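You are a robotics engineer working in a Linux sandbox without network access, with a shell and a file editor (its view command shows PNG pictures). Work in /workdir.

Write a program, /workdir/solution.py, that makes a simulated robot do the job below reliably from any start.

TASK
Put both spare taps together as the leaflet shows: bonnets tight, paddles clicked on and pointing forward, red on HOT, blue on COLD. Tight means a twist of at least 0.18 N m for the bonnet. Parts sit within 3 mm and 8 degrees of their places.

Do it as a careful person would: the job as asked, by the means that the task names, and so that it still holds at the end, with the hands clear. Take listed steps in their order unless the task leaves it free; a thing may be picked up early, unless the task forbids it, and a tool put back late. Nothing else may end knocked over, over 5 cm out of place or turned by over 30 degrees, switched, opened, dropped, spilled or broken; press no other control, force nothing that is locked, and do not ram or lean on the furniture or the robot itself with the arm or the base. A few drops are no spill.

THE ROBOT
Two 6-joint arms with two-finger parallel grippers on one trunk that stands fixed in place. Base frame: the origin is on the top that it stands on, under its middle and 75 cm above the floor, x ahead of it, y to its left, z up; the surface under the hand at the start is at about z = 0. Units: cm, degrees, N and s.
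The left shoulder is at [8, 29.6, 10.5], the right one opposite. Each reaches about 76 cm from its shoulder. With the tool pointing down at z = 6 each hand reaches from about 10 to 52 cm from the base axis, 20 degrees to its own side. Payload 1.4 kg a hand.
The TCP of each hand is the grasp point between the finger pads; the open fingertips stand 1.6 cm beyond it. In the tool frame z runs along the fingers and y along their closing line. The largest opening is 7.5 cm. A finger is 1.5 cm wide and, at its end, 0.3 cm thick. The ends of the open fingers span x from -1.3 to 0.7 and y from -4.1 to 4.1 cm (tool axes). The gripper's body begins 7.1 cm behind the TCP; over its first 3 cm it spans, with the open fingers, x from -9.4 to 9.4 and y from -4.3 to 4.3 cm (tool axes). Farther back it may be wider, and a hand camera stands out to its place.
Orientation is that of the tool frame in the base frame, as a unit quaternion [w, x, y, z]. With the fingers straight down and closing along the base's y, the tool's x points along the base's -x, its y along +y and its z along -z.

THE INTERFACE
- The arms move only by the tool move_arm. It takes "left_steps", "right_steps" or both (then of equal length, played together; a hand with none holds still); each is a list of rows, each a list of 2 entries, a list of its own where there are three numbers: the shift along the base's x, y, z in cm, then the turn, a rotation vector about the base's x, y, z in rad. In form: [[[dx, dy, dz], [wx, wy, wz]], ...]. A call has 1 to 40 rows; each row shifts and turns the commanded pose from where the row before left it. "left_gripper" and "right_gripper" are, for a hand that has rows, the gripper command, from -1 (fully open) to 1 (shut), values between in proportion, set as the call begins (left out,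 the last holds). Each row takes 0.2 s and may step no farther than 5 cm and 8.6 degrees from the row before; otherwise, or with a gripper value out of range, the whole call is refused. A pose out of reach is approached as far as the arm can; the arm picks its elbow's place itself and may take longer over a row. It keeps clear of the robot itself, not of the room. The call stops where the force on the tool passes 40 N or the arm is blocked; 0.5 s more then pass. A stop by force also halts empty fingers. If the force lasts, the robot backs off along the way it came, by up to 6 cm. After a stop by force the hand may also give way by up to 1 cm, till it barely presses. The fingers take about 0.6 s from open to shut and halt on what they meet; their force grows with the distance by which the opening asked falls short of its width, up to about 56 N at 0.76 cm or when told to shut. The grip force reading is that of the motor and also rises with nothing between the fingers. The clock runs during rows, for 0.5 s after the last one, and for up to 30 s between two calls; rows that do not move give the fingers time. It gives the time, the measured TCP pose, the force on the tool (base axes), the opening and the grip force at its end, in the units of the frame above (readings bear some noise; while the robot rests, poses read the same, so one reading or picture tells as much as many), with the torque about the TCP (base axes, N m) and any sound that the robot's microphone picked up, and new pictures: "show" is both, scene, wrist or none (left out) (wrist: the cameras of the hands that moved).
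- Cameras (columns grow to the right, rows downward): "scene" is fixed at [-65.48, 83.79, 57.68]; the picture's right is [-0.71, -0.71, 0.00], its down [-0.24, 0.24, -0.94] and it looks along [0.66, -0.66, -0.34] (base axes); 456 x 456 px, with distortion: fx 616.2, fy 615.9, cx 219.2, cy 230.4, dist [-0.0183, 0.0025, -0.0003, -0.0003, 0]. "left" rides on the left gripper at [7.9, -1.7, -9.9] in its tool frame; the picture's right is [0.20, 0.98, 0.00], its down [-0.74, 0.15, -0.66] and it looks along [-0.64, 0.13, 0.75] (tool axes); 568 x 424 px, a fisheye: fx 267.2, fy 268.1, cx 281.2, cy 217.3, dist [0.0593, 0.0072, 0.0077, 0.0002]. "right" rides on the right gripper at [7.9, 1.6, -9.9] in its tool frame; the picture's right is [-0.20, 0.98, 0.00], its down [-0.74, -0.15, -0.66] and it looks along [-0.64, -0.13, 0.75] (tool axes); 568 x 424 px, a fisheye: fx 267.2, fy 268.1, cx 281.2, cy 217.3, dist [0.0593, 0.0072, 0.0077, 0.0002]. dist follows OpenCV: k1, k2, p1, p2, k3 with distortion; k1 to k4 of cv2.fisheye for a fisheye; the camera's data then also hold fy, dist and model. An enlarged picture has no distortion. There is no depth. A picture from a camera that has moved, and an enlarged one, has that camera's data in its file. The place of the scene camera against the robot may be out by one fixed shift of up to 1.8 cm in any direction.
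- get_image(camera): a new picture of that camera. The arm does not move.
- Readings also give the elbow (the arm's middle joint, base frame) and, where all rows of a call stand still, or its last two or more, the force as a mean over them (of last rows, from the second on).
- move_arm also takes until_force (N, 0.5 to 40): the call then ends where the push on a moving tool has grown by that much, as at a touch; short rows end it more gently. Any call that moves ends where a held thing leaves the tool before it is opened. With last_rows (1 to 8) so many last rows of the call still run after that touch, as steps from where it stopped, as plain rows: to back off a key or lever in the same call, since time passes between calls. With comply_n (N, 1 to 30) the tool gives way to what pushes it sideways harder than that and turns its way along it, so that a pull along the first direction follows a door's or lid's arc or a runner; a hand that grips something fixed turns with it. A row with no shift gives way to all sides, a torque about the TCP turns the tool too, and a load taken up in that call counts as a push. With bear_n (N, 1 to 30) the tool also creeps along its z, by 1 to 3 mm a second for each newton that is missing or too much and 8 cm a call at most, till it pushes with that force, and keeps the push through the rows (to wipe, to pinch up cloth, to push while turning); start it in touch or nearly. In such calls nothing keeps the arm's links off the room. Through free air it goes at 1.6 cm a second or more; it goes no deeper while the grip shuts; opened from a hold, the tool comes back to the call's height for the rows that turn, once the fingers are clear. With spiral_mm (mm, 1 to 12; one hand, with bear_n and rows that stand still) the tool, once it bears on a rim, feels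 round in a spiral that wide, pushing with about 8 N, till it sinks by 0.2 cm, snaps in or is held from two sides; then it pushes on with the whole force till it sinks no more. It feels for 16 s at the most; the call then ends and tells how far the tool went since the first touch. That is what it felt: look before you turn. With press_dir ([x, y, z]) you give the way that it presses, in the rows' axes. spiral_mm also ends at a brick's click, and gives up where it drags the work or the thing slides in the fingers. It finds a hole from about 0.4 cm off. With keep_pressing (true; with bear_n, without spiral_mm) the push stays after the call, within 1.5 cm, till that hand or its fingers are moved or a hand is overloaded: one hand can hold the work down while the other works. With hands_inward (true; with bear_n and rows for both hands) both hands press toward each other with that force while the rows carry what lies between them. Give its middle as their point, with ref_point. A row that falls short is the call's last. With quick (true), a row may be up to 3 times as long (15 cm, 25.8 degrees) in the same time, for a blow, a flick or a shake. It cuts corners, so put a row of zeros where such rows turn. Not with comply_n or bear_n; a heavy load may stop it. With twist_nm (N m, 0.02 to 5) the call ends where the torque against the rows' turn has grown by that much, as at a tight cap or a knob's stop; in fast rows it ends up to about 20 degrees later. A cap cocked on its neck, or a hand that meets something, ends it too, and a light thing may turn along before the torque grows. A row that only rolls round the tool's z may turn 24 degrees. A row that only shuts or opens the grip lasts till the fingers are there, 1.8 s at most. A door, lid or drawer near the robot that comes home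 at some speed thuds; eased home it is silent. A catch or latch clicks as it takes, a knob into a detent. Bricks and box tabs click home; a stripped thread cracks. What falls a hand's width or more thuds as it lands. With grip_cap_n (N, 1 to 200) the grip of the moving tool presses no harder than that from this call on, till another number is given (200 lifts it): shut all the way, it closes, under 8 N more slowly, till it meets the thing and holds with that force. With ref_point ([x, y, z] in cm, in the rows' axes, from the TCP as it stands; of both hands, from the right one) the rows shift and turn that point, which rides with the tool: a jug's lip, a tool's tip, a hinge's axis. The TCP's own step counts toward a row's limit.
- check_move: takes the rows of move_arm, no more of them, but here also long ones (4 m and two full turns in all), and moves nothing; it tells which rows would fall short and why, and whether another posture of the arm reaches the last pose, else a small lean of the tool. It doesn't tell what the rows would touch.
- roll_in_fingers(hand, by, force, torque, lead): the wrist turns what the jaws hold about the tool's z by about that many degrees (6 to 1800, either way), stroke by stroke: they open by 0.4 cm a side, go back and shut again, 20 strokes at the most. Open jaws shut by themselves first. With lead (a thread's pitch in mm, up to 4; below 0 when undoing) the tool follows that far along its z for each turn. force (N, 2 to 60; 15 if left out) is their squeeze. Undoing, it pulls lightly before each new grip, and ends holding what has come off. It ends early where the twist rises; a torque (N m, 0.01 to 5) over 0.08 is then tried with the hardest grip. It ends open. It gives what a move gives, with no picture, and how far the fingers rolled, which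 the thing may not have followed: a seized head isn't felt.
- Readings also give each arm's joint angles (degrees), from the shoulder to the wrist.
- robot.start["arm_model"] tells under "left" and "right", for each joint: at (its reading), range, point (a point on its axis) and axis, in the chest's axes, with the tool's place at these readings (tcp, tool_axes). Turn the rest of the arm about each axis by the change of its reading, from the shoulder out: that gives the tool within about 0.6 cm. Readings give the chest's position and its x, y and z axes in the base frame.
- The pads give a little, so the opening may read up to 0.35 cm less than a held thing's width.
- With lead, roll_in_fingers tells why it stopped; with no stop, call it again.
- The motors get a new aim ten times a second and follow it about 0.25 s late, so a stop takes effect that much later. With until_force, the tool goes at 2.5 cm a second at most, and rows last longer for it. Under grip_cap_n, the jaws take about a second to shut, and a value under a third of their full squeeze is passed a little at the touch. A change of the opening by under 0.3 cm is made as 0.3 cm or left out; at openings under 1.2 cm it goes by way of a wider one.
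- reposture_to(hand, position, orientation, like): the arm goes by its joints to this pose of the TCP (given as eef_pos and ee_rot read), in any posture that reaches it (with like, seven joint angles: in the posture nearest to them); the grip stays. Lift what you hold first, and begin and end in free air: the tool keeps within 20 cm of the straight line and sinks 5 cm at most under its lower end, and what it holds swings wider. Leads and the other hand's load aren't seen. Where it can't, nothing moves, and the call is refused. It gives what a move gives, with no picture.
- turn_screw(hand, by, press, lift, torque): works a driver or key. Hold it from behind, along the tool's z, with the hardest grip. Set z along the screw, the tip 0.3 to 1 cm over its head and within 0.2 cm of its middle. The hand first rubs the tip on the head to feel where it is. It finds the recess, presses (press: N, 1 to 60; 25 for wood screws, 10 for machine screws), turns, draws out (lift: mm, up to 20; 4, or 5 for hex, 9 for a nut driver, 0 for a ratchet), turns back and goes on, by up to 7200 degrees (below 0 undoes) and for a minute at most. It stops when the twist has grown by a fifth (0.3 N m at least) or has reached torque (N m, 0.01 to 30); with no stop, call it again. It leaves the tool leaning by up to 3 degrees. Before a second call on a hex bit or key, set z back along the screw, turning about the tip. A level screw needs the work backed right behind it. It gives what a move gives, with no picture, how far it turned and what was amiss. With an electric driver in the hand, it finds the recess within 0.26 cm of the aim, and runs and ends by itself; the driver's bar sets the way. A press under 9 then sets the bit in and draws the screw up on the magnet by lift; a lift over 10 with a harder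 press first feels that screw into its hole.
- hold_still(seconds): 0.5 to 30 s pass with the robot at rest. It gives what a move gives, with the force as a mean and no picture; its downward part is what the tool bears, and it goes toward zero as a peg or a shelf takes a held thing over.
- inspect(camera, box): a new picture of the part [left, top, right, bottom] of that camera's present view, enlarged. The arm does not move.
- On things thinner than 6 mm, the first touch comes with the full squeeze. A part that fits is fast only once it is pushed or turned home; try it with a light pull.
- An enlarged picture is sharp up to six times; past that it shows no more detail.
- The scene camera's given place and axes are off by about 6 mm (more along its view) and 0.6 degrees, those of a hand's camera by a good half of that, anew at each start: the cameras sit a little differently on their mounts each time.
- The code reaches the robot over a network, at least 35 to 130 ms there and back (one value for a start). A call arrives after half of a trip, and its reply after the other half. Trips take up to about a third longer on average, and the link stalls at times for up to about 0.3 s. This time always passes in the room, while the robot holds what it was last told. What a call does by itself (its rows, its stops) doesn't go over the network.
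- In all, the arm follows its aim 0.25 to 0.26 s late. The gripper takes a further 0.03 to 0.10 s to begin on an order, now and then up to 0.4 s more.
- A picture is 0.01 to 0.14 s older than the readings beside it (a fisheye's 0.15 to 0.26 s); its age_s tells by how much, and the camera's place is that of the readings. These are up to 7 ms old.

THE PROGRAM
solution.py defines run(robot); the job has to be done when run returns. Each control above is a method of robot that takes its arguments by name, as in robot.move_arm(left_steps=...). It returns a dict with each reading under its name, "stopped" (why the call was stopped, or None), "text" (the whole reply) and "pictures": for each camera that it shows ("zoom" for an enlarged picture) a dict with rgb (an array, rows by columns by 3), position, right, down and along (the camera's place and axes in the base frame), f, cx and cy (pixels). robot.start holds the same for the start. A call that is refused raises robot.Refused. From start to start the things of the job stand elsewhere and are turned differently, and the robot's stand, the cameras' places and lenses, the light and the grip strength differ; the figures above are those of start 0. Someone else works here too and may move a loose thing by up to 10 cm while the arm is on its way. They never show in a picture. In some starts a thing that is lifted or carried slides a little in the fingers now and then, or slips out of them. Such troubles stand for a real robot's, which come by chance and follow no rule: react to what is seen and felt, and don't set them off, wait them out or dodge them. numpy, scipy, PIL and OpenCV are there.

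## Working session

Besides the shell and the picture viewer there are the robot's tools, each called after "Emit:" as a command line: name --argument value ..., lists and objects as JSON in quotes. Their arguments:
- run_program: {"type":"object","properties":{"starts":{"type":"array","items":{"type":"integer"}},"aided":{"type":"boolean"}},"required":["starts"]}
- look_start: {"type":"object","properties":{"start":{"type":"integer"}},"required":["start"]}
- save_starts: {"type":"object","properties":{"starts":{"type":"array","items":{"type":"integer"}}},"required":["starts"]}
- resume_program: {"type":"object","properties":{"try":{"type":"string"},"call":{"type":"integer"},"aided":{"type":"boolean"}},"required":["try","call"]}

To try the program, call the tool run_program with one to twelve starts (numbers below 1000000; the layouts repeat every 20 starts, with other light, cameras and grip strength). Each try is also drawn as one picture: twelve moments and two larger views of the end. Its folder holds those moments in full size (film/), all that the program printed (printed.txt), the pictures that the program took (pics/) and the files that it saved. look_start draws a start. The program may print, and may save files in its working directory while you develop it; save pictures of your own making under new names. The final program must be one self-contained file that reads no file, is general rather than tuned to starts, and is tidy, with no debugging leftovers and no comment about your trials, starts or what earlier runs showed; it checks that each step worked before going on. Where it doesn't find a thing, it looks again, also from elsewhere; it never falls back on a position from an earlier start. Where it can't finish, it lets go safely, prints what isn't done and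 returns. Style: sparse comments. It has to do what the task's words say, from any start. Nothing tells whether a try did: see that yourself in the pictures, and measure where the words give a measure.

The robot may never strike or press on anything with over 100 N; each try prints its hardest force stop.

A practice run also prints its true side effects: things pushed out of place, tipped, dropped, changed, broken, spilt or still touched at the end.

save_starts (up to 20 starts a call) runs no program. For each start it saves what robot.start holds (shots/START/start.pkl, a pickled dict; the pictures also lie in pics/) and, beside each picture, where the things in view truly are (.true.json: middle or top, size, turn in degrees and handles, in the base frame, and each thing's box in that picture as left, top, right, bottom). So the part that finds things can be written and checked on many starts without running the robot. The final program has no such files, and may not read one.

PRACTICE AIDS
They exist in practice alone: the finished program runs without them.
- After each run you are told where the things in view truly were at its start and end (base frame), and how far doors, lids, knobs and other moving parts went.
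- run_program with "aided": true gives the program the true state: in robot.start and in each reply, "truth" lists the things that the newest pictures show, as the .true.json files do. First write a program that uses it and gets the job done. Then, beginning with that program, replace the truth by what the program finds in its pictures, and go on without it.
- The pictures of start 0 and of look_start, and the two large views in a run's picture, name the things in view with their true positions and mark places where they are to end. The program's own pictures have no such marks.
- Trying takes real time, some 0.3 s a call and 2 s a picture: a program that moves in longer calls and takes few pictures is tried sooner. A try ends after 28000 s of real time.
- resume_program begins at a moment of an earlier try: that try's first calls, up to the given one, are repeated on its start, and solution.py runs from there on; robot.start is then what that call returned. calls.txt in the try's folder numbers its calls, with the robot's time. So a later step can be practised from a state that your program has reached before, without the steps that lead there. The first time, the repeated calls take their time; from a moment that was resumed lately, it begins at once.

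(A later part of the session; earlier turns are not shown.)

```bash
cd /workdir && cat src/h_job.py
```

```text
# ---------------------------------------------------------------- looking round

FRAMES = ([88, 2, 296, 210], [272, 2, 480, 210], [180, 150, 388, 358])


class Explorer:
    """Moves the arms about, keeps them calibrated, and finds the parts."""

    def __init__(self, robot):
        self.link = Link(robot)
        self.arms = [Arm(self.link, name) for name in ("right", "left")]
        self.calibration = Calibration(self.arms)
        self.scene = Scene(self.calibration)
        self.router = Router(self.scene)
        self.sightings = {arm: 0 for arm in self.arms}
        self.sweeps = 0
        self.lost = None  # where a part that has gone missing was last

    def perch(self, arm, swing, radius=21.0, z=16.0, roll=0):
        """An upright pose, swung by so many degrees toward the other arm."""
        return arm.unpolar(np.r_[-arm.side * swing * DEG, radius, z, roll * DEG, 0, 0, 0])

    def park(self, arm):
        goal = self.perch(arm, -22, z=14.5)
        if norm(arm.pose[:3, 3] - goal[:3, 3]) > 3:
            arm.move(self.router.route(arm, goal, arm.opening))

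    def travel(self, arm, goal, opening=None):
        for other in self.arms:
            if other is not arm:
                self.park(other)
        arm.move(self.router.route(arm, goal, max(arm.opening, opening or 0)), rest=2, opening=opening)

    def rise(self, arm, by=HOVER):
        arm.move(arm.line(self.scene.above(arm, arm.pose, by)))

    def learn(self, arm):
        """Corrects the arm's model by a look at the board."""
        self.calibration.forget_nudge(arm)
        view, landmarks = arm.look(), self.scene.landmarks()
        blocks = arm.load
        see = functools.partial(self.calibration.see_board, arm, view, landmarks, blocks)
        if any(self.sightings.values()):
            settled = self.sightings[arm] > 1
            fitted = (settled and see()) or see(swivel(view, landmarks, self.scene.board, 22 if settled else 45, blocks))
        else:
            match, guess = find_labels(view, (28, -5), (12, 35))
            if match < 0.5:
                return False
            self.calibration.place = np.r_[guess[:2, 3], heading(guess[:3, 0])]
            fitted = see(guess)
        self.sightings[arm] += fitted
        self.follow_holder(view, blocks)
        return fitted

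    def follow_holder(self, view, blocks):
        """Finds the holder anew if its labels are not where they were."""
        labels, holder = Shape([LABELS]), self.scene.holder
        agreement = view.agreement(labels, holder, blocks + self.scene.blocks()[1:])
        if len(agreement) > 90 and agreement.mean() < 0.3:
            match, guess = find_labels(view, holder[:2, 3], (12, 12))
            if match > 0.5:
                T = fit([view], labels, guess, [0.5, 0.5, 0.001, 0.001, 0.001, 0.05], (6, 4, 3, 2), blocks)[0]
                self.scene.holder_on_board = inv(self.scene.board) @ T

    def check_camera(self, arm):
        """Finds how the camera sits on the hand, with the table behind the open fingers."""
        for swing in (-10, 10, -25, 25):
            arm.move(arm.arc(arm.pose, self.perch(arm, swing, z=14.5)), rest=2, opening=7.5)
            views = [arm.look()] + [arm.zoom(apply(arm.pose, (0, s * 3.75, 0.3)), 2.4) for s in (1, -1)]
            if self.calibration.see_fingers(arm, views) > 0.4:
                return
        raise Trouble(f"the {arm.name} camera does not show the fingers")

    def find_board(self):
        for arm in self.arms:
            for swing in (45, 20, 65, -5, -25):
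                arm.move(arm.arc(arm.pose, self.perch(arm, swing)), rest=2)
                if self.learn(arm):
                    return
            arm.move(arm.arc(arm.pose, self.perch(arm, -10, z=14.5)))
        raise Trouble("the tap holder is nowhere to be seen")

    def calibrate(self):
        if not any(self.sightings.values()):
            for arm in self.arms:
                self.check_camera(arm)
            self.find_board()
        for arm in self.arms:
            x, y, _ = apply(self.scene.holder, (-3.5, 0, 0))
            point = np.array([x, np.clip(y, arm.base[1] - 26, arm.base[1] + 26), 0])
            for roll in (0, 35, -35, 15, -15, 50, -50):
                goal = self.router.lookout(arm, point, roll * DEG) if self.sightings[arm] < 3 else None
                if goal is not None:
                    self.travel(arm, goal)
                    self.learn(arm)
        self.calibration.fix_board()

    def sweep(self, cells, least):
        """Yields enlarged views till they have covered the cells, as far as the cameras can."""
        options, roll = [], (0, 30, -30, 55, -55)[self.sweeps % 5]
        self.sweeps += 1
        perches = [(swing, 20.5, 16) for swing in range(-45, 91, 15)] + [(swing, 28, 14.5) for swing in range(-45, 76, 15)]
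        for arm, perch in itertools.product(self.arms, perches):
            T = self.perch(arm, *perch, roll)
            if arm.reaches(T) and self.scene.room(arm, T, self.scene.obstacles(), finger_sweep(0.0, 7.5)) > 1:
                view = View(arm.lens, T @ arm.mount(), placed(T, hand_solids(7.5)))
                uv = view.project(cells)
                shown = ~hidden(cells, view.eye, view.blocks + self.scene.blocks(), 0.4)
                options.append((arm, T, [shown & np.all((uv > np.add(f[:2], 12)) & (uv < np.subtract(f[2:], 12)), 1) for f in FRAMES]))
        unseen, chosen = np.ones(len(cells), bool), []
        while options:
            arm, T, covers = max(options, key=lambda option: (np.any(option[2], 0) & unseen).sum())
            frames = [f for f, cover in zip(FRAMES, covers) if (cover & unseen).sum() >= least]
            if not frames:
                break
            chosen.append((arm, T, frames))
            unseen &= ~np.any(covers, 0)
        chosen.sort(key=lambda c: (-c[0].side, c[0].polar(c[1])[0]))
        for arm, T, frames in chosen:
            self.travel(arm, T, 7.5)
            self.learn(arm)
            for frame in frames:
                yield arm.enlarge(frame)

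    def zone(self, beyond=0):
        """Points a little above the board and the table round it."""
        x, y = np.meshgrid(np.arange(-15 - beyond, 13.5, 1.5), np.arange(-33 - beyond, 41 + beyond, 1.5))
        cells = apply(self.scene.board, np.c_[x.ravel(), y.ravel(), np.zeros(x.size)])
        cells[:, 2] = self.scene.floor(cells) + 0.8
        return cells[~self.scene.on_robot(cells) & ((cells[:, 2] < PLATE_TOP) | (beyond > 0))]

    def survey(self, cells, least, wanted=None, count=0):
        """Maps the parts among the cells, or stops when it knows of so many of a wanted kind."""
        for view in self.sweep(cells, least):
            for thing in sight(view, self.scene, wanted):
                self.scene.enter(thing, close=False)
            if wanted and len(self.scene.likeliest(wanted, count)) == count:
                return

    def glance(self, arm, point):
        """Brings the map up to date round a point below the hand."""
        view = arm.zoom(point, 5.5)
        view.blocks += arm.load
        for thing in sight(view, self.scene):
            if thing.score > thing.kind.least + 0.05 and norm(thing.middle - point) < 14:
                former = [relocate(view, self.scene, t, 0.6) for t in self.scene.things if t.same(thing)]
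                self.scene.enter(strongest([thing, *former]), close=True)

    def relocate(self, arm, thing, reach):
        """Measures a part below the hand anew. One that has gone is struck off the map."""
        seen = relocate(arm.zoom(thing.middle, thing.kind.radius + reach + 0.6), self.scene, thing, reach)
        if seen is None:
            self.scene.things.remove(thing)
            self.scene.ghosts.append(thing)
            self.lost = thing.middle
            raise Trouble(f"the {thing.kind.name} is not where it was")
        thing.T = seen.T


# ---------------------------------------------------------------- the job

def off_rim(G):
    """A pose raised till the fingertips clear the taps' rims."""
    return shifted(G, max(0, RIM + 0.15 - apply(G, FINGERTIP)[:, 2].min()) * UP)


class Job(Explorer):
    def __init__(self, robot):
        super().__init__(robot)
        self.tight = set()
        self.disturbed = set()  # taps from which a part has been lifted again
        self.setbacks, self.patience = 0, 50

    def due(self):
        return next(filter(self.scene.lacking, KINDS.values()), None)

    def plan(self, kind, source=None):
        return Plan(self.scene, self.arms, kind, self.scene.lacking(kind), source, self.setbacks)

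    def choose(self, things, arm=None):
        plans = [(self.plan(thing.kind, thing), thing) for thing in things]
        try:
            return simplest(lambda relays: [plan.pickup(arm, thing, relays) for plan, thing in plans])
        except Trouble:
            for thing in things:
                thing.misses += 2
            raise

    def take(self, kind):
        """Picks up the part of a kind that is easiest to get onto a tap."""
        _, arm, G, _, _, thing = self.choose(self.scene.likeliest(kind, len(self.scene.lacking(kind))))
        self.travel(arm, self.scene.above(arm, G), kind.gape)
        self.learn(arm)
        self.glance(arm, thing.middle)
        thing = next(filter(thing.same, self.scene.things), None)
        if thing is None:
            raise Trouble(f"what looked like a {kind.name} is something else")
        self.relocate(arm, thing, 0.5)
        _, _, G, held, _, _ = self.choose([thing], arm)
        if np.abs(gap(arm.pose, self.scene.above(arm, G)) * [1, 1, 1, 8, 8, 8]).max() > 1:
            self.travel(arm, self.scene.above(arm, G))
            self.learn(arm)
        grasp = inv(thing.T) @ G
        thing.misses += 1
        arm.move(between(arm.pose, shifted(G, LOW_HOVER * UP)) + [shifted(G, 2 * UP)])
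        self.relocate(arm, thing, 0.4)
        self.grasp(arm, thing.T @ grasp, held)
        self.scene.things.remove(thing)
        self.lift(arm)

    def grasp(self, arm, G, held):
        """Lowers the open fingers round a part and shuts them."""
        kind = held.kind
        if arm.lower([shifted(G, 1.3 * UP), G], 5) > 0.45:
            raise Trouble(f"something is in the way of the fingers at the {kind.name}")
        arm.settle(G, 0.12)
        arm.close(kind.force)
        if not arm.grips(kind):
            raise Trouble(f"the fingers missed the {kind.name}")
        arm.held = Thing(kind, shifted(held.T, gap(arm.pose, G)[:3] * [1, 0, 1]))

    def lift(self, arm):
        find_held(arm.eye_load(), arm, lifted=False)
        self.rise(arm)

    def put_down(self, step):
        arm, kind, T = step.arm, step.held.kind, step.G @ step.held.T
        spot = self.scene.grounded(apply(T, kind.middle))
        self.travel(arm, self.scene.above(arm, step.G))
        self.learn(arm)
        self.glance(arm, spot)
        if any(norm((t.middle - spot)[:2]) < t.kind.radius / 2 + kind.radius + 0.5 for t in self.scene.loose()):
            raise Trouble(f"the place for the {kind.name} is taken")
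        find_held(arm.eye_load(), arm, lifted=True)
        G = T @ inv(arm.held.T)
        if not arm.grips(kind) or arm.lower([shifted(G, 3 * UP), shifted(G, 0.8 * UP), shifted(G, -0.15 * UP)], 3) > 1.5:
            raise Trouble(f"the {kind.name} could not be put down")
        arm.open(kind.gape)
        self.scene.enter(Thing(kind, kind.settled(T[:3, :3], spot), evidence=200), close=True)
        self.rise(arm)

    def set_aside(self, arm):
        plan = Plan(self.scene, self.arms, arm.held.kind, TAPS, setbacks=self.setbacks)
        self.put_down(simplest(lambda relays: [plan.putdown(arm, arm.held, -1)]))

    def sight_tap(self, arm, name, tap):
        """Measures the held part and the tap below it in one view. Gives the tap's pose."""
        kind = arm.held.kind
        low, high = apply(tap, 5.8 * UP), apply(arm.pose @ arm.held.T, kind.middle * [1, 1, 2])
        view = arm.zoom((low + high) / 2, 0.36 * norm(high - low) + 1.6)
        if not (arm.grips(kind) and find_held(view, arm, lifted=True)):
            arm.held.misses += 2
            raise Trouble(f"the {kind.name} does not sit in the fingers as it should")
        tap = find_tap(view, self.scene, name, shifted(tap, -tap[2, 3] * UP), arm.load)
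        if tap is None:
            raise Trouble(f"the {name} tap is not to be seen")
        return tap

    def insert(self, step):
        """Brings the held part over its tap, by sight, lowers it till it is guided, and lets go."""
        arm, kind, name = step.arm, step.held.kind, step.tap
        turned = (inv(self.scene.tap(name)) @ step.G @ step.held.T)[:3, :3]
        # The camera is unsure of a spring's distance, so further tries go a little nearer and farther.
        aside = (0, 0.15, -0.15)[arm.held.misses % 3 * kind.shape.wiry] * tool_turn(yaw_of(step.G))[:, 0]

        def over(height):
            return shifted(tap @ pose(turned, height * UP) @ inv(arm.held.T), aside)

        def guided():
            T = inv(tap) @ arm.pose @ arm.held.T
            return T[2, 3] < kind.guided and (kind.shape.wiry or angle(T[:3, 2], UP) < 9 * DEG)

        tap, self.link.snapped = self.scene.tap(name), False
        start = over(kind.entry + 0.7)
        self.travel(arm, self.scene.above(arm, start, 1.2) if kind.round else shifted(start, 3.0 * arm.side * start[:3, 1]))
        self.learn(arm)
        tap = self.sight_tap(arm, name, self.scene.tap(name))
        if name in self.disturbed:
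            self.audit(arm, name, tap)
        self.disturbed.add(name)
        arm.move(arm.line(over(kind.entry + 0.45)) + [over(kind.aim)])
        arm.settle(over(kind.aim))
        for tolerance in (0.055, 0.07, 0.085, 0.1) if kind.round else ():
            tap = self.sight_tap(arm, name, tap)
            miss = gap(over(kind.aim) @ arm.held.T, arm.pose @ arm.held.T)
            if norm(miss[:2]) < tolerance and norm(miss[3:5]) < 2 * DEG:
                break
            arm.move(arm.line(over(kind.aim)))
        arm.lower([over(kind.aim - 0.25), off_rim(over(kind.release))], enough=0.25)
        if kind.firm and arm.held.misses and not guided():
            arm.play([], rest=3, bear_n=8, spiral_mm=3.5, press_dir=[0, 0, -1])
        if not (find_held(arm.eye_load(), arm, lifted=True, blocks=self.scene.mouth(name, tap)) and guided()):
            arm.held.misses += 1
            raise Trouble(f"the {kind.name} did not go onto the {name} tap")
        if not kind.round:
            self.click(arm)
        self.lost = tap[:3, 3]
        arm.open(kind.gape)
        self.rise(arm, max(2.5, kind.entry + 0.5 - kind.release))
        if not self.check_tap(arm if abs(pitch_of(arm.pose)) < 25 * DEG else self.visit(name, kind.gape), kind, name):
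            raise Trouble(f"the {kind.name} is not on the {name} tap")

    def audit(self, arm, name, tap):
        """Makes sure that the part last fitted to a tap has not come off with another."""
        fitted = self.scene.fitted[name]
        self.disturbed.discard(name)
        if not fitted or fitted[-1].shape is BONNET:
            return
        kind = fitted.pop()
        top = apply(tap, min(kind.seat + kind.height, 8.0) * UP)
        view = arm.zoom(top, kind.radius + 1.4)
        view.blocks += arm.load
        if not (hidden(top[None], view.eye, view.blocks, 0.2)[0] or find_on_tap(view, self.scene, kind, name, tap)):
            self.lost = tap[:3, 3]
            raise Trouble(f"the {kind.name} has come off the {name} tap")
        fitted.append(kind)

    def click(self, arm):
        """Presses a paddle till it is heard to snap on."""
        for force in (20, 26, 32):
            arm.move([shifted(arm.pose, -d * UP) for d in np.arange(0.3, 2.5, 0.3)], rest=0, until_force=force)
            if self.link.snapped:
                return
        arm.held.misses += 1
        raise Trouble("the paddle did not click on")

    def check_tap(self, arm, kind, name):
        """Looks for a part on the tap below the hand. Books it if it sits well, else takes it off again."""
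        tap = self.scene.tap(name)
        view = arm.zoom(apply(tap, (-kind.middle[0], 0, 7.8 + (not kind.round))), kind.radius + 1.4)
        found = find_tap(view, self.scene, name, tap, placed(self.scene.seat(kind, name, kind.release), kind.shape.solids))
        tap = found if found is not None and kind.round else tap
        seen = find_on_tap(view, self.scene, kind, name, tap)
        if seen is None:
            return False
        self.lost = None
        low = (inv(tap) @ seen.T)[2, 3] < (kind.seat + 1.2 if kind.shape is CUP else kind.guided)
        if low and angle(seen.T[:3, 2], UP) < (10 if kind.firm else 16) * DEG and (kind.round or self.link.snapped):
            self.scene.fitted[name].append(kind)
            self.disturbed.discard(name)
            return True
        self.disturbed.add(name)
        R = tool_turn(yaw_of(arm.pose))
        G = off_rim(pose(R, apply(seen.T, kind.grips[0] * UP) - 1.15 * R[:, 2]))
        self.lost = tap[:3, 3]
        self.grasp(arm, G, Thing(kind, pose(align(R.T @ seen.T[:3, 2], R.T @ seen.T[:3, 2] * [1, 0, 1])) @ inv(G) @ seen.T))
        self.lost, arm.held.misses = None, 3
        self.lift(arm)
        return True

    def visit(self, name, gape, roll=0.0):
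        """Brings the nearer hand over a tap. Gives its arm."""
        foot = self.scene.tap(name)[:3, 3]
        arm = min(self.arms, key=lambda arm: norm(foot - arm.base))
        self.travel(arm, self.scene.above(arm, pose(tool_turn(heading(foot - arm.base) + roll), foot + 10.5 * UP), 2.0), gape)
        self.learn(arm)
        return arm

    def screw(self, name):
        """Turns a bonnet down its thread, stroke by stroke, and tightens it."""
        kind, gape = KINDS["bonnet"], 4.8
        arm = self.visit(name, gape, 100 * DEG)
        swing = heading(self.scene.tap(name)[:3, 3] - arm.base)

        def measure():
            return find_bonnet(arm.zoom(apply(tap, 7.4 * UP), 2.9), name, tap)

        def grasp(roll):
            return pose(tool_turn(swing + roll * DEG), apply(tap, (height + 2.6) * UP))

        def stroke(degrees, step, sink=0.0):
            n = int(abs(degrees) / step) + 1
            return [shifted(about(tap, -degrees * t * DEG * UP) @ arm.pose, -sink * t * UP) for t in np.arange(1, n + 1) / n]

        tap = self.scene.tap(name)
        tap, height = measure()
        arm.lower([shifted(grasp(100), 1.8 * UP), grasp(100)], 6)
        for _ in range(9):
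            tap, height = measure()
            arm.settle(grasp(100), 0.08)
            arm.close(kind.force)
            if not arm.grips(kind):
                raise Trouble(f"the fingers missed the {name} bonnet")
            if height > 6.62:
                stopped = arm.move(stroke(200, 7), rest=0, bear_n=6, twist_nm=0.25)["stopped"]
            else:
                stopped = arm.move(stroke(200, 7, 0.16), rest=0, twist_nm=0.15)["stopped"]
            arm.open(gape)
            arm.move(arm.arc(arm.pose, grasp(40 if stopped else 100)))
            if stopped:
                break
        else:
            raise Trouble(f"the {name} bonnet does not run home")
        tap, height = measure()
        arm.settle(grasp(40), 0.08)
        arm.close(45)
        if height > kind.seat + 0.2:
            arm.move(stroke(-60, 7))
            raise Trouble(f"the {name} bonnet binds above its seat")
        stops = []
        while len(stops) < 4 and stops[-2:] != [True, True]:
            stops.append(bool(arm.move(stroke(45, 2.5), rest=0, twist_nm=0.45)["stopped"]))
        arm.open(gape)
        self.rise(arm, 3.5)
        if stops[-2:] != [True, True]:
            raise Trouble(f"the {name} bonnet is not tight yet")
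        self.tight.add(name)

    def search(self, kind):
        """Looks for a missing part round where it was last; if none is left on the map, all over."""
        taps, cells = self.scene.lacking(kind), self.zone(9)
        lost, self.lost = self.lost, None
        if len(self.scene.likeliest(kind, 2)) >= len(taps):
            return
        if lost is not None:
            for name in taps:
                if norm((self.scene.tap(name)[:3, 3] - lost)[:2]) < 4 and self.check_tap(self.visit(name, kind.gape), kind, name):
                    return
            self.survey(cells[norm((cells - lost)[:, :2]) < 15], 5, kind, len(taps))
        if not self.scene.likeliest(kind, 1):
            self.survey(cells, 4, kind, 1)
        if not self.scene.likeliest(kind, 1):
            if not any(self.check_tap(self.visit(name, kind.gape), kind, name) for name in taps):
                self.scene.ghosts = []
                for thing in self.scene.things:
                    thing.misses = 0
                raise Trouble(f"no {kind.name} is to be had")

    def fit(self):
        """Gets one more part onto a tap."""
        kind, done = self.due(), len(self.scene.built())
        for _ in range(14):
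            arm = next((arm for arm in self.arms if arm.held), None)
            if arm and (arm.held.kind is not kind or arm.held.misses > 2):
                self.set_aside(arm)
            elif arm:
                plan = self.plan(kind)
                step = simplest(lambda relays: [plan.onward(arm, arm.held, relays if relays < 3 else -1)])
                (self.insert if step.tap else self.put_down)(step)
            elif self.lost is not None or not self.scene.likeliest(kind, 1):
                self.search(kind)
            else:
                self.take(kind)
            if len(self.scene.built()) > done:
                return
        raise Trouble(f"the {kind.name} does not get to a tap")

    def recover(self):
        """Frees the hands after a step went wrong. A part that is still held stays so."""
        for arm in self.arms:
            if arm.held:
                arm.play([], rest=5)
                if not arm.grips(arm.held.kind):
                    self.lost, arm.held = arm.pose[:3, 3], None
            if arm.shut and not arm.held:
                arm.open(arm.opening + 1.3)
            if arm.pose[2, 3] < 12:
                arm.play(arm.rows(arm.line(self.scene.above(arm, arm.pose))))

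    def insist(self, action, *arguments):
        for self.setbacks in range(max(min(self.patience, 16), 4)):
            try:
                if self.setbacks:
                    self.recover()
                return action(*arguments)
            except Trouble as trouble:
                self.patience -= 1
                print(f"{trouble}; trying again")
        raise Trouble("too many setbacks")

    def assemble(self):
        self.insist(self.calibrate)
        self.insist(self.survey, self.zone(), 8)
        while self.due() and self.patience > 0:
            self.insist(self.fit)
            for name in TAPS:
                if KINDS["bonnet"] in self.scene.fitted[name] and name not in self.tight:
                    self.insist(self.screw, name)

    def leave(self):
        """Puts down whatever is still held and takes the hands away."""
        self.recover()
        for arm in self.arms:
            if arm.held:
                self.set_aside(arm)
            self.park(arm)

    def undone(self):
        missing = [f"{kind.name} on {name}" for kind in KINDS.values() for name in self.scene.lacking(kind)]
        return missing + [f"bonnet tight on {name}" for name in TAPS if name not in self.tight]


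def run(robot):
    job = Job(robot)
    for stage in (job.assemble, functools.partial(job.insist, job.leave)):
        try:
            stage()
        except Trouble as trouble:
            print(f"giving up: {trouble}")
    print("not done: " + ", ".join(job.undone()) if job.undone() else "both taps are put together")
```

```bash
cd /workdir && cat runs/025_start270/printed.txt | head -40; grep -n "thud\|bonnet" runs/025_start270/trace.txt | sed -n 1,60p | cut -c1-220; cat ov.py | head -50
```

```text
114s the seal cup did not go onto the HOT tap; trying again
522s stopped in row 7 (right hand): the held thing left the tool; trying again
584s the bonnet did not go onto the COLD tap; trying again
613s the bonnet did not go onto the COLD tap; trying again
641s the bonnet did not go onto the COLD tap; trying again
683s the bonnet did not go onto the COLD tap; trying again
712s the bonnet did not go onto the COLD tap; trying again
742s the bonnet did not go onto the COLD tap; trying again
789s the bonnet did not go onto the COLD tap; trying again
826s the bonnet did not go onto the COLD tap; trying again
862s the bonnet did not go onto the COLD tap; trying again
875s stopped in row 3 (right hand): the held thing left the tool; trying again
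929s the bonnet did not go onto the COLD tap; trying again
959s the bonnet did not go onto the COLD tap; trying again
991s the bonnet did not go onto the COLD tap; trying again
1034s the bonnet did not go onto the COLD tap; trying again
1067s the bonnet did not go onto the COLD tap; trying again
1067s giving up: too many setbacks
1084s not done: bonnet on COLD, red paddle on HOT, blue paddle on COLD, bonnet tight on COLD
1084s real 3191 cpu 136 calls 678
10:[28 c28 43s]   sight 28 seal cup 0.78; spring 0.44; bonnet 0.78
12:[31 c31 48s]   sight 31 seal cup 0.82; seal cup 0.81; bonnet 0.87
14:[33 c33 48s]   sight 33 bonnet 0.85; spring 0.50
18:[40 c40 59s]   sight 40 spring 0.56; blue paddle 0.69; valve stem 0.78; bonnet 0.82
23:[47 c47 66s]   sight 47 red paddle 0.83; bonnet 0.88; spring 0.51
26:[51 c51 73s]   sight 51 valve stem 0.87; red paddle 0.78; bonnet 0.87
30:[56 c56 79s]   sight 56 seal cup 0.79; seal cup 0.78; bonnet 0.79
37:[56 c56 79s]   map bonnet [ 29.83 -13.68   1.84] lean 0 yaw -0 sc 0.88 trust 201
41:[56 c56 79s]   map bonnet [28.99 15.15  1.85] lean 0 yaw 0 sc 0.87 trust 249
215:[254 c254 325s] ==== insist fit ['bonnet']
216:[254 c254 325s]  choose left cost 0.1 G [28.99 15.15  3.04] yaw -33 pitch -0  bonnet [28.99 15.15  1.85] lean 0 yaw 0 sc 0.87
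218:[257 c257 331s]   sight 257 bonnet 0.90
219:[257 c257 331s]   relocate 257 bonnet [28.98 15.16  1.86] lean 0 yaw 0 sc 0.90 [-0.1   0.14  0.09]
220:[258 c258 331s]   relocate 258 bonnet [29.   15.15  1.84] lean 0 yaw 0 sc 0.85 [ 0.17 -0.1  -0.24]
221:[258 c258 331s]  choose left cost 0.2 G [29.   15.15  3.02] yaw -33 pitch -0  bonnet [29.   15.15  1.84] lean 0 yaw 0 sc 0.90
222:[260 c260 333s]   relocate 260 bonnet [28.92 15.1   1.81] lean 0 yaw 0 sc 0.80 [-0.84 -0.51 -0.23]
239:[278 c278 357s]   bonnet 278 HOT moved [ 0.09  0.27 -0.08] height 6.82
241:[280 c280 360s]   bonnet 280 HOT moved [-0.09  0.09 -0.67] height 6.82
243:[286 c286 381s]   bonnet 286 HOT moved [-0.71 -0.18  0.56] height 6.66
245:[291 c291 402s]   bonnet 291 HOT moved [ 0.05 -0.17  0.61] height 6.50
247:[297 c297 423s]   bonnet 297 HOT moved [ 0.57  0.71 -0.64] height 6.42
249:[304 c304 445s]   bonnet 304 HOT moved [-0.44 -0.25  0.23] height 6.26
251:[310 c310 467s]   bonnet 310 HOT moved [-0.21 -0.4   0.29] height 6.10
254:[317 c317 488s]   bonnet 317 HOT moved [0.57 0.61 0.68] height 6.02
258:[324 c324 499s] ==== insist fit ['bonnet']
259:[324 c324 499s]  choose right cost 1.2 G [ 29.69 -13.78   3.02] yaw 34 pitch 15  bonnet [ 29.83 -13.68   1.84] lean 0 yaw -0 sc 0.88
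261:[329 c329 509s]   sight 329 bonnet 0.80
262:[329 c329 509s]   relocate 329 bonnet [ 29.82 -13.73   1.82] lean 0 yaw -0 sc 0.83 [-0.09 -0.49 -0.19]
263:[330 c330 509s]   relocate 330 bonnet [ 29.82 -13.73   1.84] lean 0 yaw -0 sc 0.83 [-0.02  0.04  0.19]
264:[330 c330 509s]  choose right cost 1.2 G [ 29.68 -13.82   3.02] yaw 34 pitch 15  bonnet [ 29.82 -13.73   1.84] lean 0 yaw -0 sc 0.83
265:[332 c332 512s]   relocate 332 bonnet [ 29.86 -13.75   1.83] lean 0 yaw -0 sc 0.72 [ 0.37 -0.25 -0.12]
270:[338 c338 522s]   stop/heard: stopped in row 7 (right hand): the held thing left the tool; the comma thud
273:[340 c340 525s]  search bonnet
281:[356 c356 551s]   sight 356 red paddle 0.84; bonnet 0.78
285:[356 c356 551s]   map bonnet [ 34.63 -10.69   1.86] lean 0 yaw -0 sc 0.78 trust 51
286:[356 c356 551s]  choose right cost 2.7 G [ 34.46 -10.65   3.04] yaw -11 pitch 15  bonnet [ 34.63 -10.69   1.86] lean 0 yaw -0 sc 0.78
288:[359 c359 559s]   sight 359 bonnet 0.74
289:[359 c359 559s]   relocate 359 bonnet [ 34.7  -10.7    1.84] lean 0 yaw -0 sc 0.74 [ 0.68 -0.09 -0.19]
290:[360 c360 559s]   relocate 360 bonnet [ 34.72 -10.7    1.82] lean 0 yaw 0 sc 0.72 [ 0.29 -0.06 -0.26]
291:[360 c360 559s]  choose right cost 2.4 G [ 34.55 -10.71   3.  ] yaw 4 pitch 15  bonnet [ 34.72 -10.7    1.82] lean 0 yaw 0 sc 0.74
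293:[364 c364 564s]   relocate 364 bonnet [ 34.75 -10.73   1.8 ] lean 0 yaw 0 sc 0.75 [ 0.31 -0.29 -0.15]
311:[382 c382 584s] PRINT the bonnet did not go onto the COLD tap; trying again
326:[397 c397 613s] PRINT the bonnet did not go onto the COLD tap; trying again
341:[412 c412 641s] PRINT the bonnet did not go onto the COLD tap; trying again
349:[421 c421 654s]  choose right cost 2.9 G [ 18.34 -11.83   2.99] yaw 86 pitch 15  bonnet [ 18.35 -11.66   1.81] lean 0 yaw 60 sc 1.00
351:[424 c424 657s]   sight 424 bonnet 0.77
352:[424 c424 657s]   relocate 424 bonnet [ 18.31 -11.62   1.75] lean 0 yaw 60 sc 0.76 [-0.41  0.35 -0.62]
353:[425 c425 657s]   relocate 425 bonnet [ 18.3  -11.64   1.77] lean 0 yaw -0 sc 0.75 [-0.05 -0.06  0.07]
354:[425 c425 657s]  choose right cost 2.3 G [ 18.3  -11.63   2.95] yaw 56 pitch -0  bonnet [ 18.3  -11.64   1.77] lean 0 yaw -0 sc 0.77
356:[429 c429 664s]   relocate 429 bonnet [ 18.31 -11.51   1.79] lean 0 yaw -0 sc 0.74 [0.04 1.28 0.25]
371:[444 c444 683s] PRINT the bonnet did not go onto the COLD tap; trying again
385:[458 c458 712s] PRINT the bonnet did not go onto the COLD tap; trying again
397:[470 c470 742s] PRINT the bonnet did not go onto the COLD tap; trying again
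405:[479 c479 760s]  choose right cost 2.2 G [ 32.15 -15.81   2.99] yaw 13 pitch 15  bonnet [ 32.32 -15.77   1.81] lean 0 yaw -30 sc 1.00
407:[482 c482 764s]   sight 482 bonnet 0.80
408:[482 c482 764s]   relocate 482 bonnet [ 32.15 -15.95   1.85] lean 0 yaw -30 sc 0.81 [-1.72 -1.85  0.33]
409:[483 c483 764s]   relocate 483 bonnet [ 32.17 -15.95   1.83] lean 0 yaw -30 sc 0.75 [ 0.23  0.03 -0.19]
410:[483 c483 764s]  choose right cost 1.7 G [ 32.17 -15.95   3.01] yaw 43 pitch -0  bonnet [ 32.17 -15.95   1.83] lean 0 yaw -30 sc 0.81
412:[487 c487 770s]   relocate 487 bonnet [ 32.19 -15.86   1.78] lean 0 yaw -30 sc 0.76 [ 0.18  0.94 -0.5 ]
427:[502 c502 789s] PRINT the bonnet did not go onto the COLD tap; trying again
from lib import *
import sys
# ov.py RUN NCOL WIDTH idx...   (idx with suffix r = raw)
L=Log(sys.argv[1]); ims=[]
for a in sys.argv[4:]:
    i=int(a.rstrip('r')); v=L.view(i)
    items=[] if a.endswith('r') else [(TAP if n=='tap' else KINDS[n].shape,T) for n,T in v.meta['drawn']]
    ims.append(tag(overlay(v,items),i))
mont(ims,'v/a.png',int(sys.argv[2]),int(sys.argv[3]))
```

```bash
cd /workdir && rm -f v/a.png && timeout 120 python3 ov.py 025_start270 3 440 330r 332r 359r 360r 364r 364 && echo ok
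```

```text
ok
```

View /workdir/v/a.png

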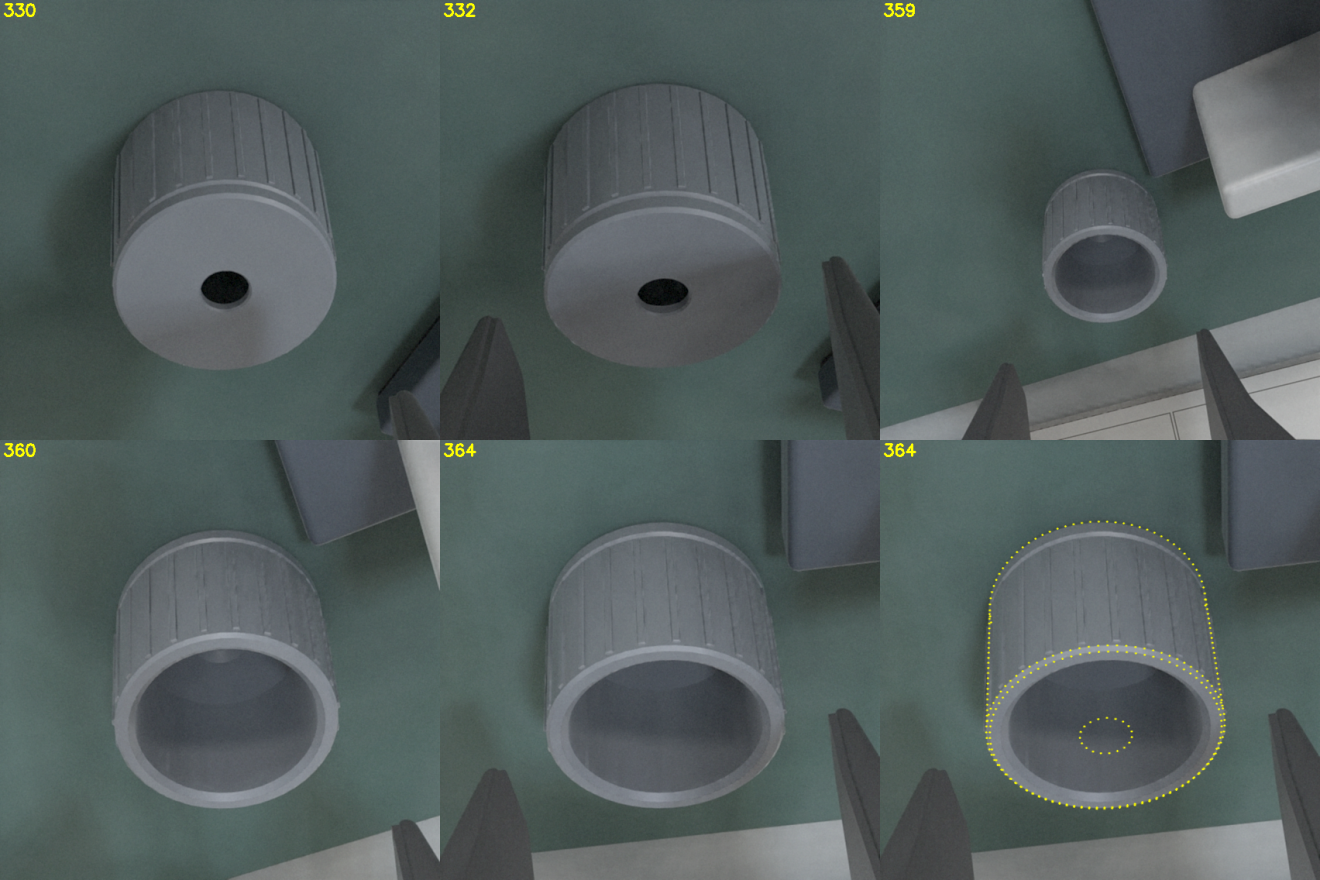

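```bash
cd /workdir && cat lib.py && cat t57.py t58.py t61.py && cat src/c_vision.py
```

```text
from tools import *
import glob
for f in sorted(glob.glob('/workdir/src/[a-z]_*.py')): exec(compile(open(f).read(),f,'exec'))
from mt import mont
def overlay(v,items,k=1,gam=.7):
    im=(255*(v.rgb[...,::-1]/255.)**gam).astype(np.uint8)
    im=cv2.resize(im,None,fx=k,fy=k,interpolation=cv2.INTER_CUBIC) if k!=1 else im.copy()
    for it in items:
        shape,T=it[:2]; _,uv,n=v.outline(shape,T,*it[2:])
        for p in uv: cv2.circle(im,tuple(np.round(((p+.5)*k-.5)*16).astype(int)),12,(0,255,255),-1,cv2.LINE_AA,4)
    return im
class FakeRobot:
    def __init__(s,start): s.start=start
class Log(list):
    def __init__(s,run):
        d=glob.glob(f'/workdir/runs/{run}*')[0] if not run.startswith('/') else run
        s.dir=d; super().__init__(pickle.load(open(d+'/log.pkl','rb')))
    def pic(s,i,key=None):
        ps=s[i][2]['pictures']; p=dict(ps[key] if key else list(ps.values())[0])
        if 'at' in p:
            with open(s.dir+'/blob.bin','rb') as f: f.seek(p['at'][0]); p['png']=np.frombuffer(f.read(p['at'][1]),np.uint8)
        if 'rgb' not in p: p['rgb']=cv2.imdecode(p['png'],1)
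        return p
    def view(s,i):
        m=s[i][2]['view']; v=View(s.pic(i),m['T'].copy(),placed(m['tool'],hand_solids(m['opening']))); v.tool=m['tool']; v.meta=m; v.index=i; return v
    def views(s): return [i for i,e in enumerate(s) if 'view' in e[2]]
    def notes(s,tag=None): return [(i,e[1]) for i,e in enumerate(s) if e[0]=='note' and (tag is None or e[1]['tag']==tag)]
    def start(s):
        r=dict(s[0][2]); r['pictures']={k:s.pic(0,k) for k in r['pictures']}; return r
def bgr(v,gam=.7): return (255*(v.rgb[...,::-1]/255.)**gam).astype(np.uint8)
def tag(im,t):
    im=np.ascontiguousarray(im); cv2.putText(im,str(t),(4,20),0,.7,(0,255,255),2); return im
def truths(L,upto=None):
    out={}
    for e in L[:upto]:
        t=e[2].get('truth') or []
        if isinstance(t,dict): t=sum((v['things'] if isinstance(v,dict) else v for v in t.values()),[])
        for th in t:
            l=out.setdefault(th['name'],[])
            if not any(norm(np.array(o['centre'])-th['centre'])<1 for o in l): l.append(th)
    return out
class Replay:
    class Refused(Exception): pass
    def __init__(s,L): s.L=L; s.i=0; s.start=L.start()
    def __getattr__(s,name):
        def call(**k):
            s.i+=1
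            while s.L[s.i][0] in ('note',): s.i+=1
            assert s.L[s.i][0]==name,(s.i,name,s.L[s.i][0])
            r=dict(s.L[s.i][2]); r['pictures']={key:s.L.pic(s.i,key) for key in r['pictures']}; return r
        return call
class _Cal:
    def __init__(s,p): s.place=p
    board=Calibration.board
def scene_of(st):
    sc=Scene(_Cal(st['place'])); sc.holder_on_board=st['hob']; sc.fitted={n:[KINDS[k] for k in l] for n,l in st['fitted'].items()}
    for p in st['things']:
        t=Thing(KINDS[p[0]],p[1],p[2],p[3]); t.trust,t.misses=p[4:]; sc.things.append(t)
    return sc
from lib import *
import sys
np.set_printoptions(precision=2,suppress=True,linewidth=200)
L=Log(sys.argv[1]); ims=[]
for a in sys.argv[2:]:
    v=L.view(int(a)); sc=scene_of(v.meta['state'])
    found=sight(v,sc)
    print(a,[(t.kind.name,t.middle.round(1).tolist(),round(angle(t.T[:3,2],UP)/DEG),round(heading(t.T[:3,2])/DEG),round(float(t.score),2),round(t.evidence)) for t in found if t.kind.shape is CUP])
    ims.append(tag(overlay(v,[(t.kind.shape,t.T) for t in found]),a))
mont(ims,'v/a.png',4,380)
from lib import *
import sys
np.set_printoptions(precision=2,suppress=True,linewidth=200)
L=Log('024_start241'); ims=[]; K=KINDS['seal cup']
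for a in (154,159,229,233,340,342):
    v=L.view(a); sc=scene_of(v.meta['state']); erase_board(v,sc)
    T=K.resting(turn(-147*DEG*UP)@turn([0,np.pi/2,0]),np.array([16.6,9.0,0.5]))
    T=slid(v,CUP,T,K.middle,0.6)[0]; T=refine(v,K,T,(0.5,0.2,0.15,0.002))
    e,uv,n=v.outline(CUP,T); ag=v.agreement(CUP,T,(),1.5)
    key=np.c_[np.hypot(e[:,0],e[:,1]).round(2),np.where(np.abs(e[:,5])>.5,-1,e[:,2].round(2))]
    print(a,apply(T,K.middle),round(ag.mean(),2),[(k.tolist(),int(m.sum()),round(float(ag[m].mean()),2)) for k in np.unique(key,axis=0) for m in [(key==k).all(1)]])
    im=cv2.resize(bgr(v),None,fx=3,fy=3,interpolation=cv2.INTER_CUBIC)
    for p,g in zip(uv,ag): cv2.circle(im,tuple(((p+.5)*3).astype(int)),2,(0,255,0) if g>.5 else (0,0,255),-1)
    c=(uv.mean(0)*3).astype(int); h=int(np.ptp(uv,axis=0).max()*2)
    ims.append(tag(cv2.copyMakeBorder(im,h,h,h,h,0)[c[1]:c[1]+2*h,c[0]:c[0]+2*h],a))
mont(ims,'v/a.png',3,480)
from lib import *
import sys
K=next(k for n,k in KINDS.items() if sys.argv[1] in n)
for d in sorted(sum((glob.glob(f'/workdir/runs/{r}*_start*') for r in sys.argv[2:]),[])):
    try: L=Log(d)
    except Exception: continue
    out={}
    for i in L.views():
        r=L[i][2]; m=r['view']
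        if L[i][0]!='inspect' or not m.get('state'): continue
        for t in r.get('truth') or []:
            if t['name']==K.name and t['tilt']>45 and t['centre'][2]<3.2 and not (m['held'] and m['held'][0]==K.name):
                v=L.view(i); sc=scene_of(m['state']); c=np.array(t['centre']); 
                if not v.inside(v.project(c),40) or v.scale(c)>75 or v.scale(c)<15 or hidden(c[None],v.eye,v.blocks+sc.blocks(),0.3)[0]: continue
                f=[x for x in sight(v,sc,K) if norm((x.middle-c)[:2])<2.0]
                out.setdefault((round(c[0]),round(c[1]),t['tilt'],t['yaw']),[]).append(f"{i}:"+(",".join(f"{'' if x.kind is K else x.kind.name}L{angle(x.T[:3,2],UP)/DEG:.0f}y{heading(x.T[:3,2])/DEG:.0f}s{x.score:.2f}" for x in f) or '-'))
    for k,l in out.items(): print(d.split('/')[-1],k,' '.join(l[:12]),flush=True)

# ---------------------------------------------------------------- vision

def chroma(rgb):
    grey = rgb.mean(-1, keepdims=True)
    return (rgb - grey) / (grey + 15)


class View:
    """A picture, its lens, the camera's pose T, and the solids that block its sight."""

    def __init__(self, picture, T, blocks=()):
        self.rgb = np.ascontiguousarray(picture["rgb"])
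        self.size = np.array(self.rgb.shape[1::-1])
        self.f = np.array([picture["f"], picture.get("fy", picture["f"])])
        self.c = np.array([picture["cx"], picture["cy"]])
        self.fisheye = picture.get("model") == "fisheye"
        self.k = np.array(picture.get("dist", np.zeros(4)), float)
        self.T = T
        self.blocks = list(blocks)
        self.known = np.float32(0)  # the grain of edges that are explained already
        self.cache = {}

    @property
    def eye(self):
        return self.T[:3, 3]

    def bend(self, t):
        k, s = self.k, t * t
        if self.fisheye:
            return 1 + s * (k[0] + s * (k[1] + s * (k[2] + s * k[3])))
        return 1 + s * (k[0] + s * k[1])

    def project(self, P):
        V = (np.asarray(P, float) - self.eye) @ self.T[:3, :3]
        r = np.hypot(V[..., 0], V[..., 1]) + 1e-9
        t = np.arctan2(r, V[..., 2]).clip(0, 1.5)
        if not self.fisheye:
            t = np.tan(t)
        return V[..., :2] * (t * self.bend(t) / r)[..., None] * self.f + self.c

    def ray(self, uv):
        m = (np.asarray(uv, float) - self.c) / self.f
        t = r = norm(m) + 1e-9
        for _ in range(10):
            t = r / self.bend(t)
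        if not self.fisheye:
            t = np.arctan(t)
        return np.concatenate([m * (np.sin(t) / r)[..., None], np.cos(t)[..., None]], -1) @ self.T[:3, :3].T

    def on_plane(self, uv, z):
        d = self.ray(uv)
        return self.eye + d * ((z - self.eye[2]) / np.minimum(d[..., 2], -1e-3))[..., None]

    def inside(self, uv, margin=4):
        ok = np.all((uv > margin) & (uv < self.size - 1 - margin), -1)
        return ok & (norm(uv - self.c) < 1.13 * self.f[0] - margin) if self.fisheye else ok

    def scale(self, P):
        """Pixels per cm at a point."""
        side = unit(np.cross(P - self.eye, self.T[:3, 1])) * 0.1
        return 10 * norm(self.project(P + side) - self.project(P))

    def smooth(self, sigma):
        if sigma not in self.cache:
            self.cache[sigma] = cv2.GaussianBlur(self.rgb.astype(np.float32), (0, 0), sigma)
        return self.cache[sigma]

    def sample(self, uv, sigma, image=None):
        uv = np.asarray(uv, np.float32)
        flat = uv.reshape(-1, uv.shape[-2], 2)
        image = self.smooth(sigma) if image is None else image
        got = cv2.remap(image, flat, None, cv2.INTER_LINEAR, borderMode=cv2.BORDER_REPLICATE)
        return got.reshape(uv.shape[:-1] + (-1,))

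    def grain(self, sigma, fine=False):
        """Edge direction as a double angle, of length near 1 on an edge and near 0 elsewhere; or that of fine lines."""
        if (sigma, fine) not in self.cache:
            image = self.smooth(sigma) - self.smooth(2.5 * sigma) if fine else self.smooth(sigma)
            gx, gy = (cv2.Sobel(image, -1, i, 1 - i, scale=0.125) for i in (1, 0))
            xx, yy, xy = (gx * gx).mean(2), (gy * gy).mean(2), (gx * gy).mean(2)
            floor = 6 * np.median(xx + yy) + (0.7 / sigma) ** 2
            if fine:
                xx, yy, xy = (cv2.GaussianBlur(c, (0, 0), 1.5 * sigma) for c in (xx, yy, xy))
            grain = np.dstack([xx - yy, 2 * xy]) / (xx + yy + floor)[..., None]
            self.cache[sigma, fine] = grain - self.known * (grain * self.known).sum(2, keepdims=True).clip(0)
        return self.cache[sigma, fine]

    def outline(self, shape, T, blocks=()):
        """The edge samples of a shape at pose T that this picture shows, with pixels and normals."""
        edges = shape.edges(apply(inv(T), self.eye))
        world = moved(T, edges)
        uv = self.project(world[:, :3])
        t = unit(self.project(world[:, :3] + 0.01 * world[:, 3:6]) - uv)
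        ok = self.inside(uv)
        ok[ok] = ~hidden(world[ok, :3], self.eye, self.blocks + list(blocks), 0.06)
        return edges[ok], uv[ok], np.c_[t[ok, 1], -t[ok, 0]]

    def snap(self, kinds, uv, n, reach):
        """Offsets along the normals to the nearest good edges, and where there is one."""
        s = np.arange(-reach - 1.5, reach + 1.51, 0.5)
        along = uv[:, None] + s[:, None] * n[:, None]
        t = (n[:, ::-1] * [1, -1])[:, None] * (1 if self.fisheye else 2)
        rgb = sum(self.sample(along + k * t, 0.7 if self.fisheye else 0.9) for k in (-1, 0, 1)) / 3
        d = (rgb[:, 3:] - rgb[:, :-3]) / 1.5
        mixes = np.array([[1 / 3, 1 / 3, 1 / 3], [1, -0.5, -0.5], [-0.5, -0.5, 1], [0, 0, 0], [0, 0, 0]])
        g = np.where((kinds == ANY)[:, None], norm(d) / 3 ** 0.5, np.einsum("isc,ic->is", d, mixes[kinds.astype(int)]))
        s = s[1:-2] + 0.25
        peak = (g[:, 1:-1] >= g[:, 2:]) & (g[:, 1:-1] > g[:, :-2]) & (g[:, 1:-1] > 1.3)
        merit = peak * np.sqrt(g[:, 1:-1].clip(0)) * np.exp(-0.5 * (s[1:-1] / (0.6 * reach)) ** 2)
        i, rows = merit.argmax(1) + 1, np.arange(len(uv))
        a, b, c = g[rows, i - 1], g[rows, i], g[rows, i + 1]
        return s[i] + 0.25 * (a - c) / np.minimum(a - 2 * b + c, -1e-6), peak.any(1)

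    def agreement(self, shape, T, blocks=(), sigma=1.0):
        """For each edge sample of a shape, how well the picture follows it: up to 1."""
        edges, uv, n = self.outline(shape, T, blocks)
        if len(uv) < 12:
            return np.zeros(1)
        grain, fine = self.sample(uv, 0, self.grain(sigma, shape.wiry)), edges[:, 6] == TEXTURE
        if fine.any() and not shape.wiry:
            grain[fine] = self.sample(uv[fine], 0, self.grain(1.0, True))
        return grain[:, 0] * (n[:, 0] ** 2 - n[:, 1] ** 2) + grain[:, 1] * 2 * n[:, 0] * n[:, 1]

    def support(self, shape, T, blocks=(), sigma=1.0):
        return float(self.agreement(shape, T, blocks, sigma).mean())

    def tint(self, shape, T, blocks=()):
        """The median colour within a shape's outline, less its brightness."""
        uv = self.outline(shape, T, blocks)[1]
        pairs = np.random.default_rng(0).integers(len(uv), size=(2, 150))
        return np.median(chroma(self.sample(uv[pairs].mean(0), 1.5)), 0)

    def slide(self, shape, T, reach, blocks=(), sigma=1.5):
        """The best shift in the picture, up to reach pixels, of a shape's outline, and its support."""
        _, uv, n = self.outline(shape, T, blocks)
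        if len(uv) < 12:
            return np.zeros(2), 0.0
        reach, step = int(reach), max(1, int(sigma))
        key = (sigma, shape.wiry, reach)
        if key not in self.cache:
            self.cache[key] = [np.pad(c, reach) for c in cv2.split(self.grain(sigma, shape.wiry))]
        cos, sin = self.cache[key]
        skip = len(uv) // 160 + 1
        total = 0
        for (u, v), (a, b) in zip(np.round(uv[::skip]).astype(int), n[::skip].astype(np.float32)):
            cut = np.s_[v:v + 2 * reach + 1:step, u:u + 2 * reach + 1:step]
            total = total + cos[cut] * (a * a - b * b) + sin[cut] * (2 * a * b)
        v, u = np.unravel_index(total.argmax(), total.shape)
        return np.array([u, v]) * step - reach, float(total.max() / len(uv[::skip]))


def fit(views, shape, T, spread, reaches, blocks=(), prior=None):
    """Draws a shape onto the edges in the views. spread is the doubt in the prior pose, in the shape's axes.

    Gives the pose and the information matrix of the edges.
    """
    prior = T if prior is None else prior
    weight = np.diag(1 / np.square(spread)) if np.ndim(spread) == 1 else np.linalg.inv(spread)
    info = np.zeros((6, 6))
    for reach in reaches:
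        pairs = []
        for view in views:
            edges, uv, n = view.outline(shape, T, blocks)
            if len(uv) > 5:
                d, ok = view.snap(edges[:, 6], uv, n, reach)
                pairs.append((view, edges[ok, :3], (uv + d[:, None] * n)[ok], n[ok]))
        if not pairs:
            break

        def misses(at):
            return np.concatenate([((v.project(apply(at, P)) - uv) * n).sum(1) for v, P, uv, n in pairs])

        base = misses(T)
        J = np.array([misses(nudged(T, d * 1e-4)) - base for d in np.eye(6)]).T / 1e-4
        x, off = np.zeros(6), gap(prior, T)
        noise = 0.8 if views[0].fisheye else 2.0
        for _ in range(6):
            w = 1 / (1 + ((base + J @ x) / max(noise / 2.5, reach / 4)) ** 2) / noise ** 2
            info = J.T @ (w[:, None] * J)
            x = -np.linalg.solve(info + weight, J.T @ (w * base) + weight @ off)
        T = nudged(T, x)
    return T, info


def swivel(view, shape, T, reach, blocks=()):
    """Turns a shape about the eye, by up to reach pixels, to where it meets the picture's edges best."""
    eye, axis = pose(p=view.eye), view.T[:3, 2]
    tries = [about(eye, a * axis) @ T for a in np.arange(-6, 6.1, 1.5) * DEG]
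    (shift, _), T = max(((view.slide(shape, t, reach, blocks, 2.0), t) for t in tries), key=lambda pair: pair[0][1])
    uv = view.outline(shape, T, blocks)[1]
    if len(uv) < 12:
        return T
    R = Rotation.align_vectors(view.ray(uv + shift), view.ray(uv))[0].as_matrix()
    return eye @ pose(R) @ inv(eye) @ T


def find_labels(view, centre, span):
    """Looks for the HOT and COLD labels round a place. Gives their match (up to 1) and the holder's pose."""
    step = 0.25
    xs, ys = (np.arange(c - s, c + s, step) for c, s in zip(centre, np.add(span, 11)))
    points = np.dstack([*np.meshgrid(xs, ys, indexing="ij"), np.full((len(xs), len(ys)), PLATE_TOP)])
    uv = view.project(points)
    rgb = view.sample(uv, 0.7) * view.inside(uv)[..., None]
    tint = chroma(rgb)
    red, blue = (np.clip((c - 0.05) / 0.25, 0, 1).astype(np.float32) for c in (tint[..., 0], tint[..., 2] - 0.12))
    a, b = np.meshgrid(*[np.arange(-11, 11, step)] * 2, indexing="ij")
    best = (0.0, None)
    for yaw in np.arange(-30, 31, 3) * DEG:
        x, y = np.cos(yaw) * a + np.sin(yaw) * b, np.cos(yaw) * b - np.sin(yaw) * a
        matches = []
        for image, s in ((red, 1), (blue, -1)):
            out = np.maximum(np.abs(x + 3.67) - 0.92, np.abs(y - 5 * s) - 2.8)
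            core, rim = out < 0, (out > 0.3) & (out < 1.2)
            matches.append(cv2.matchTemplate(image, (core / core.sum() - rim / rim.sum()).astype(np.float32), cv2.TM_CCORR))
        match = np.sqrt(matches[0].clip(0) * matches[1].clip(0))
        if match.max() > best[0]:
            i, j = np.unravel_index(match.argmax(), match.shape)
            best = (float(match.max()), pose(turn(yaw * UP), (xs[i] + 11, ys[j] + 11, 0)))
    return best
```

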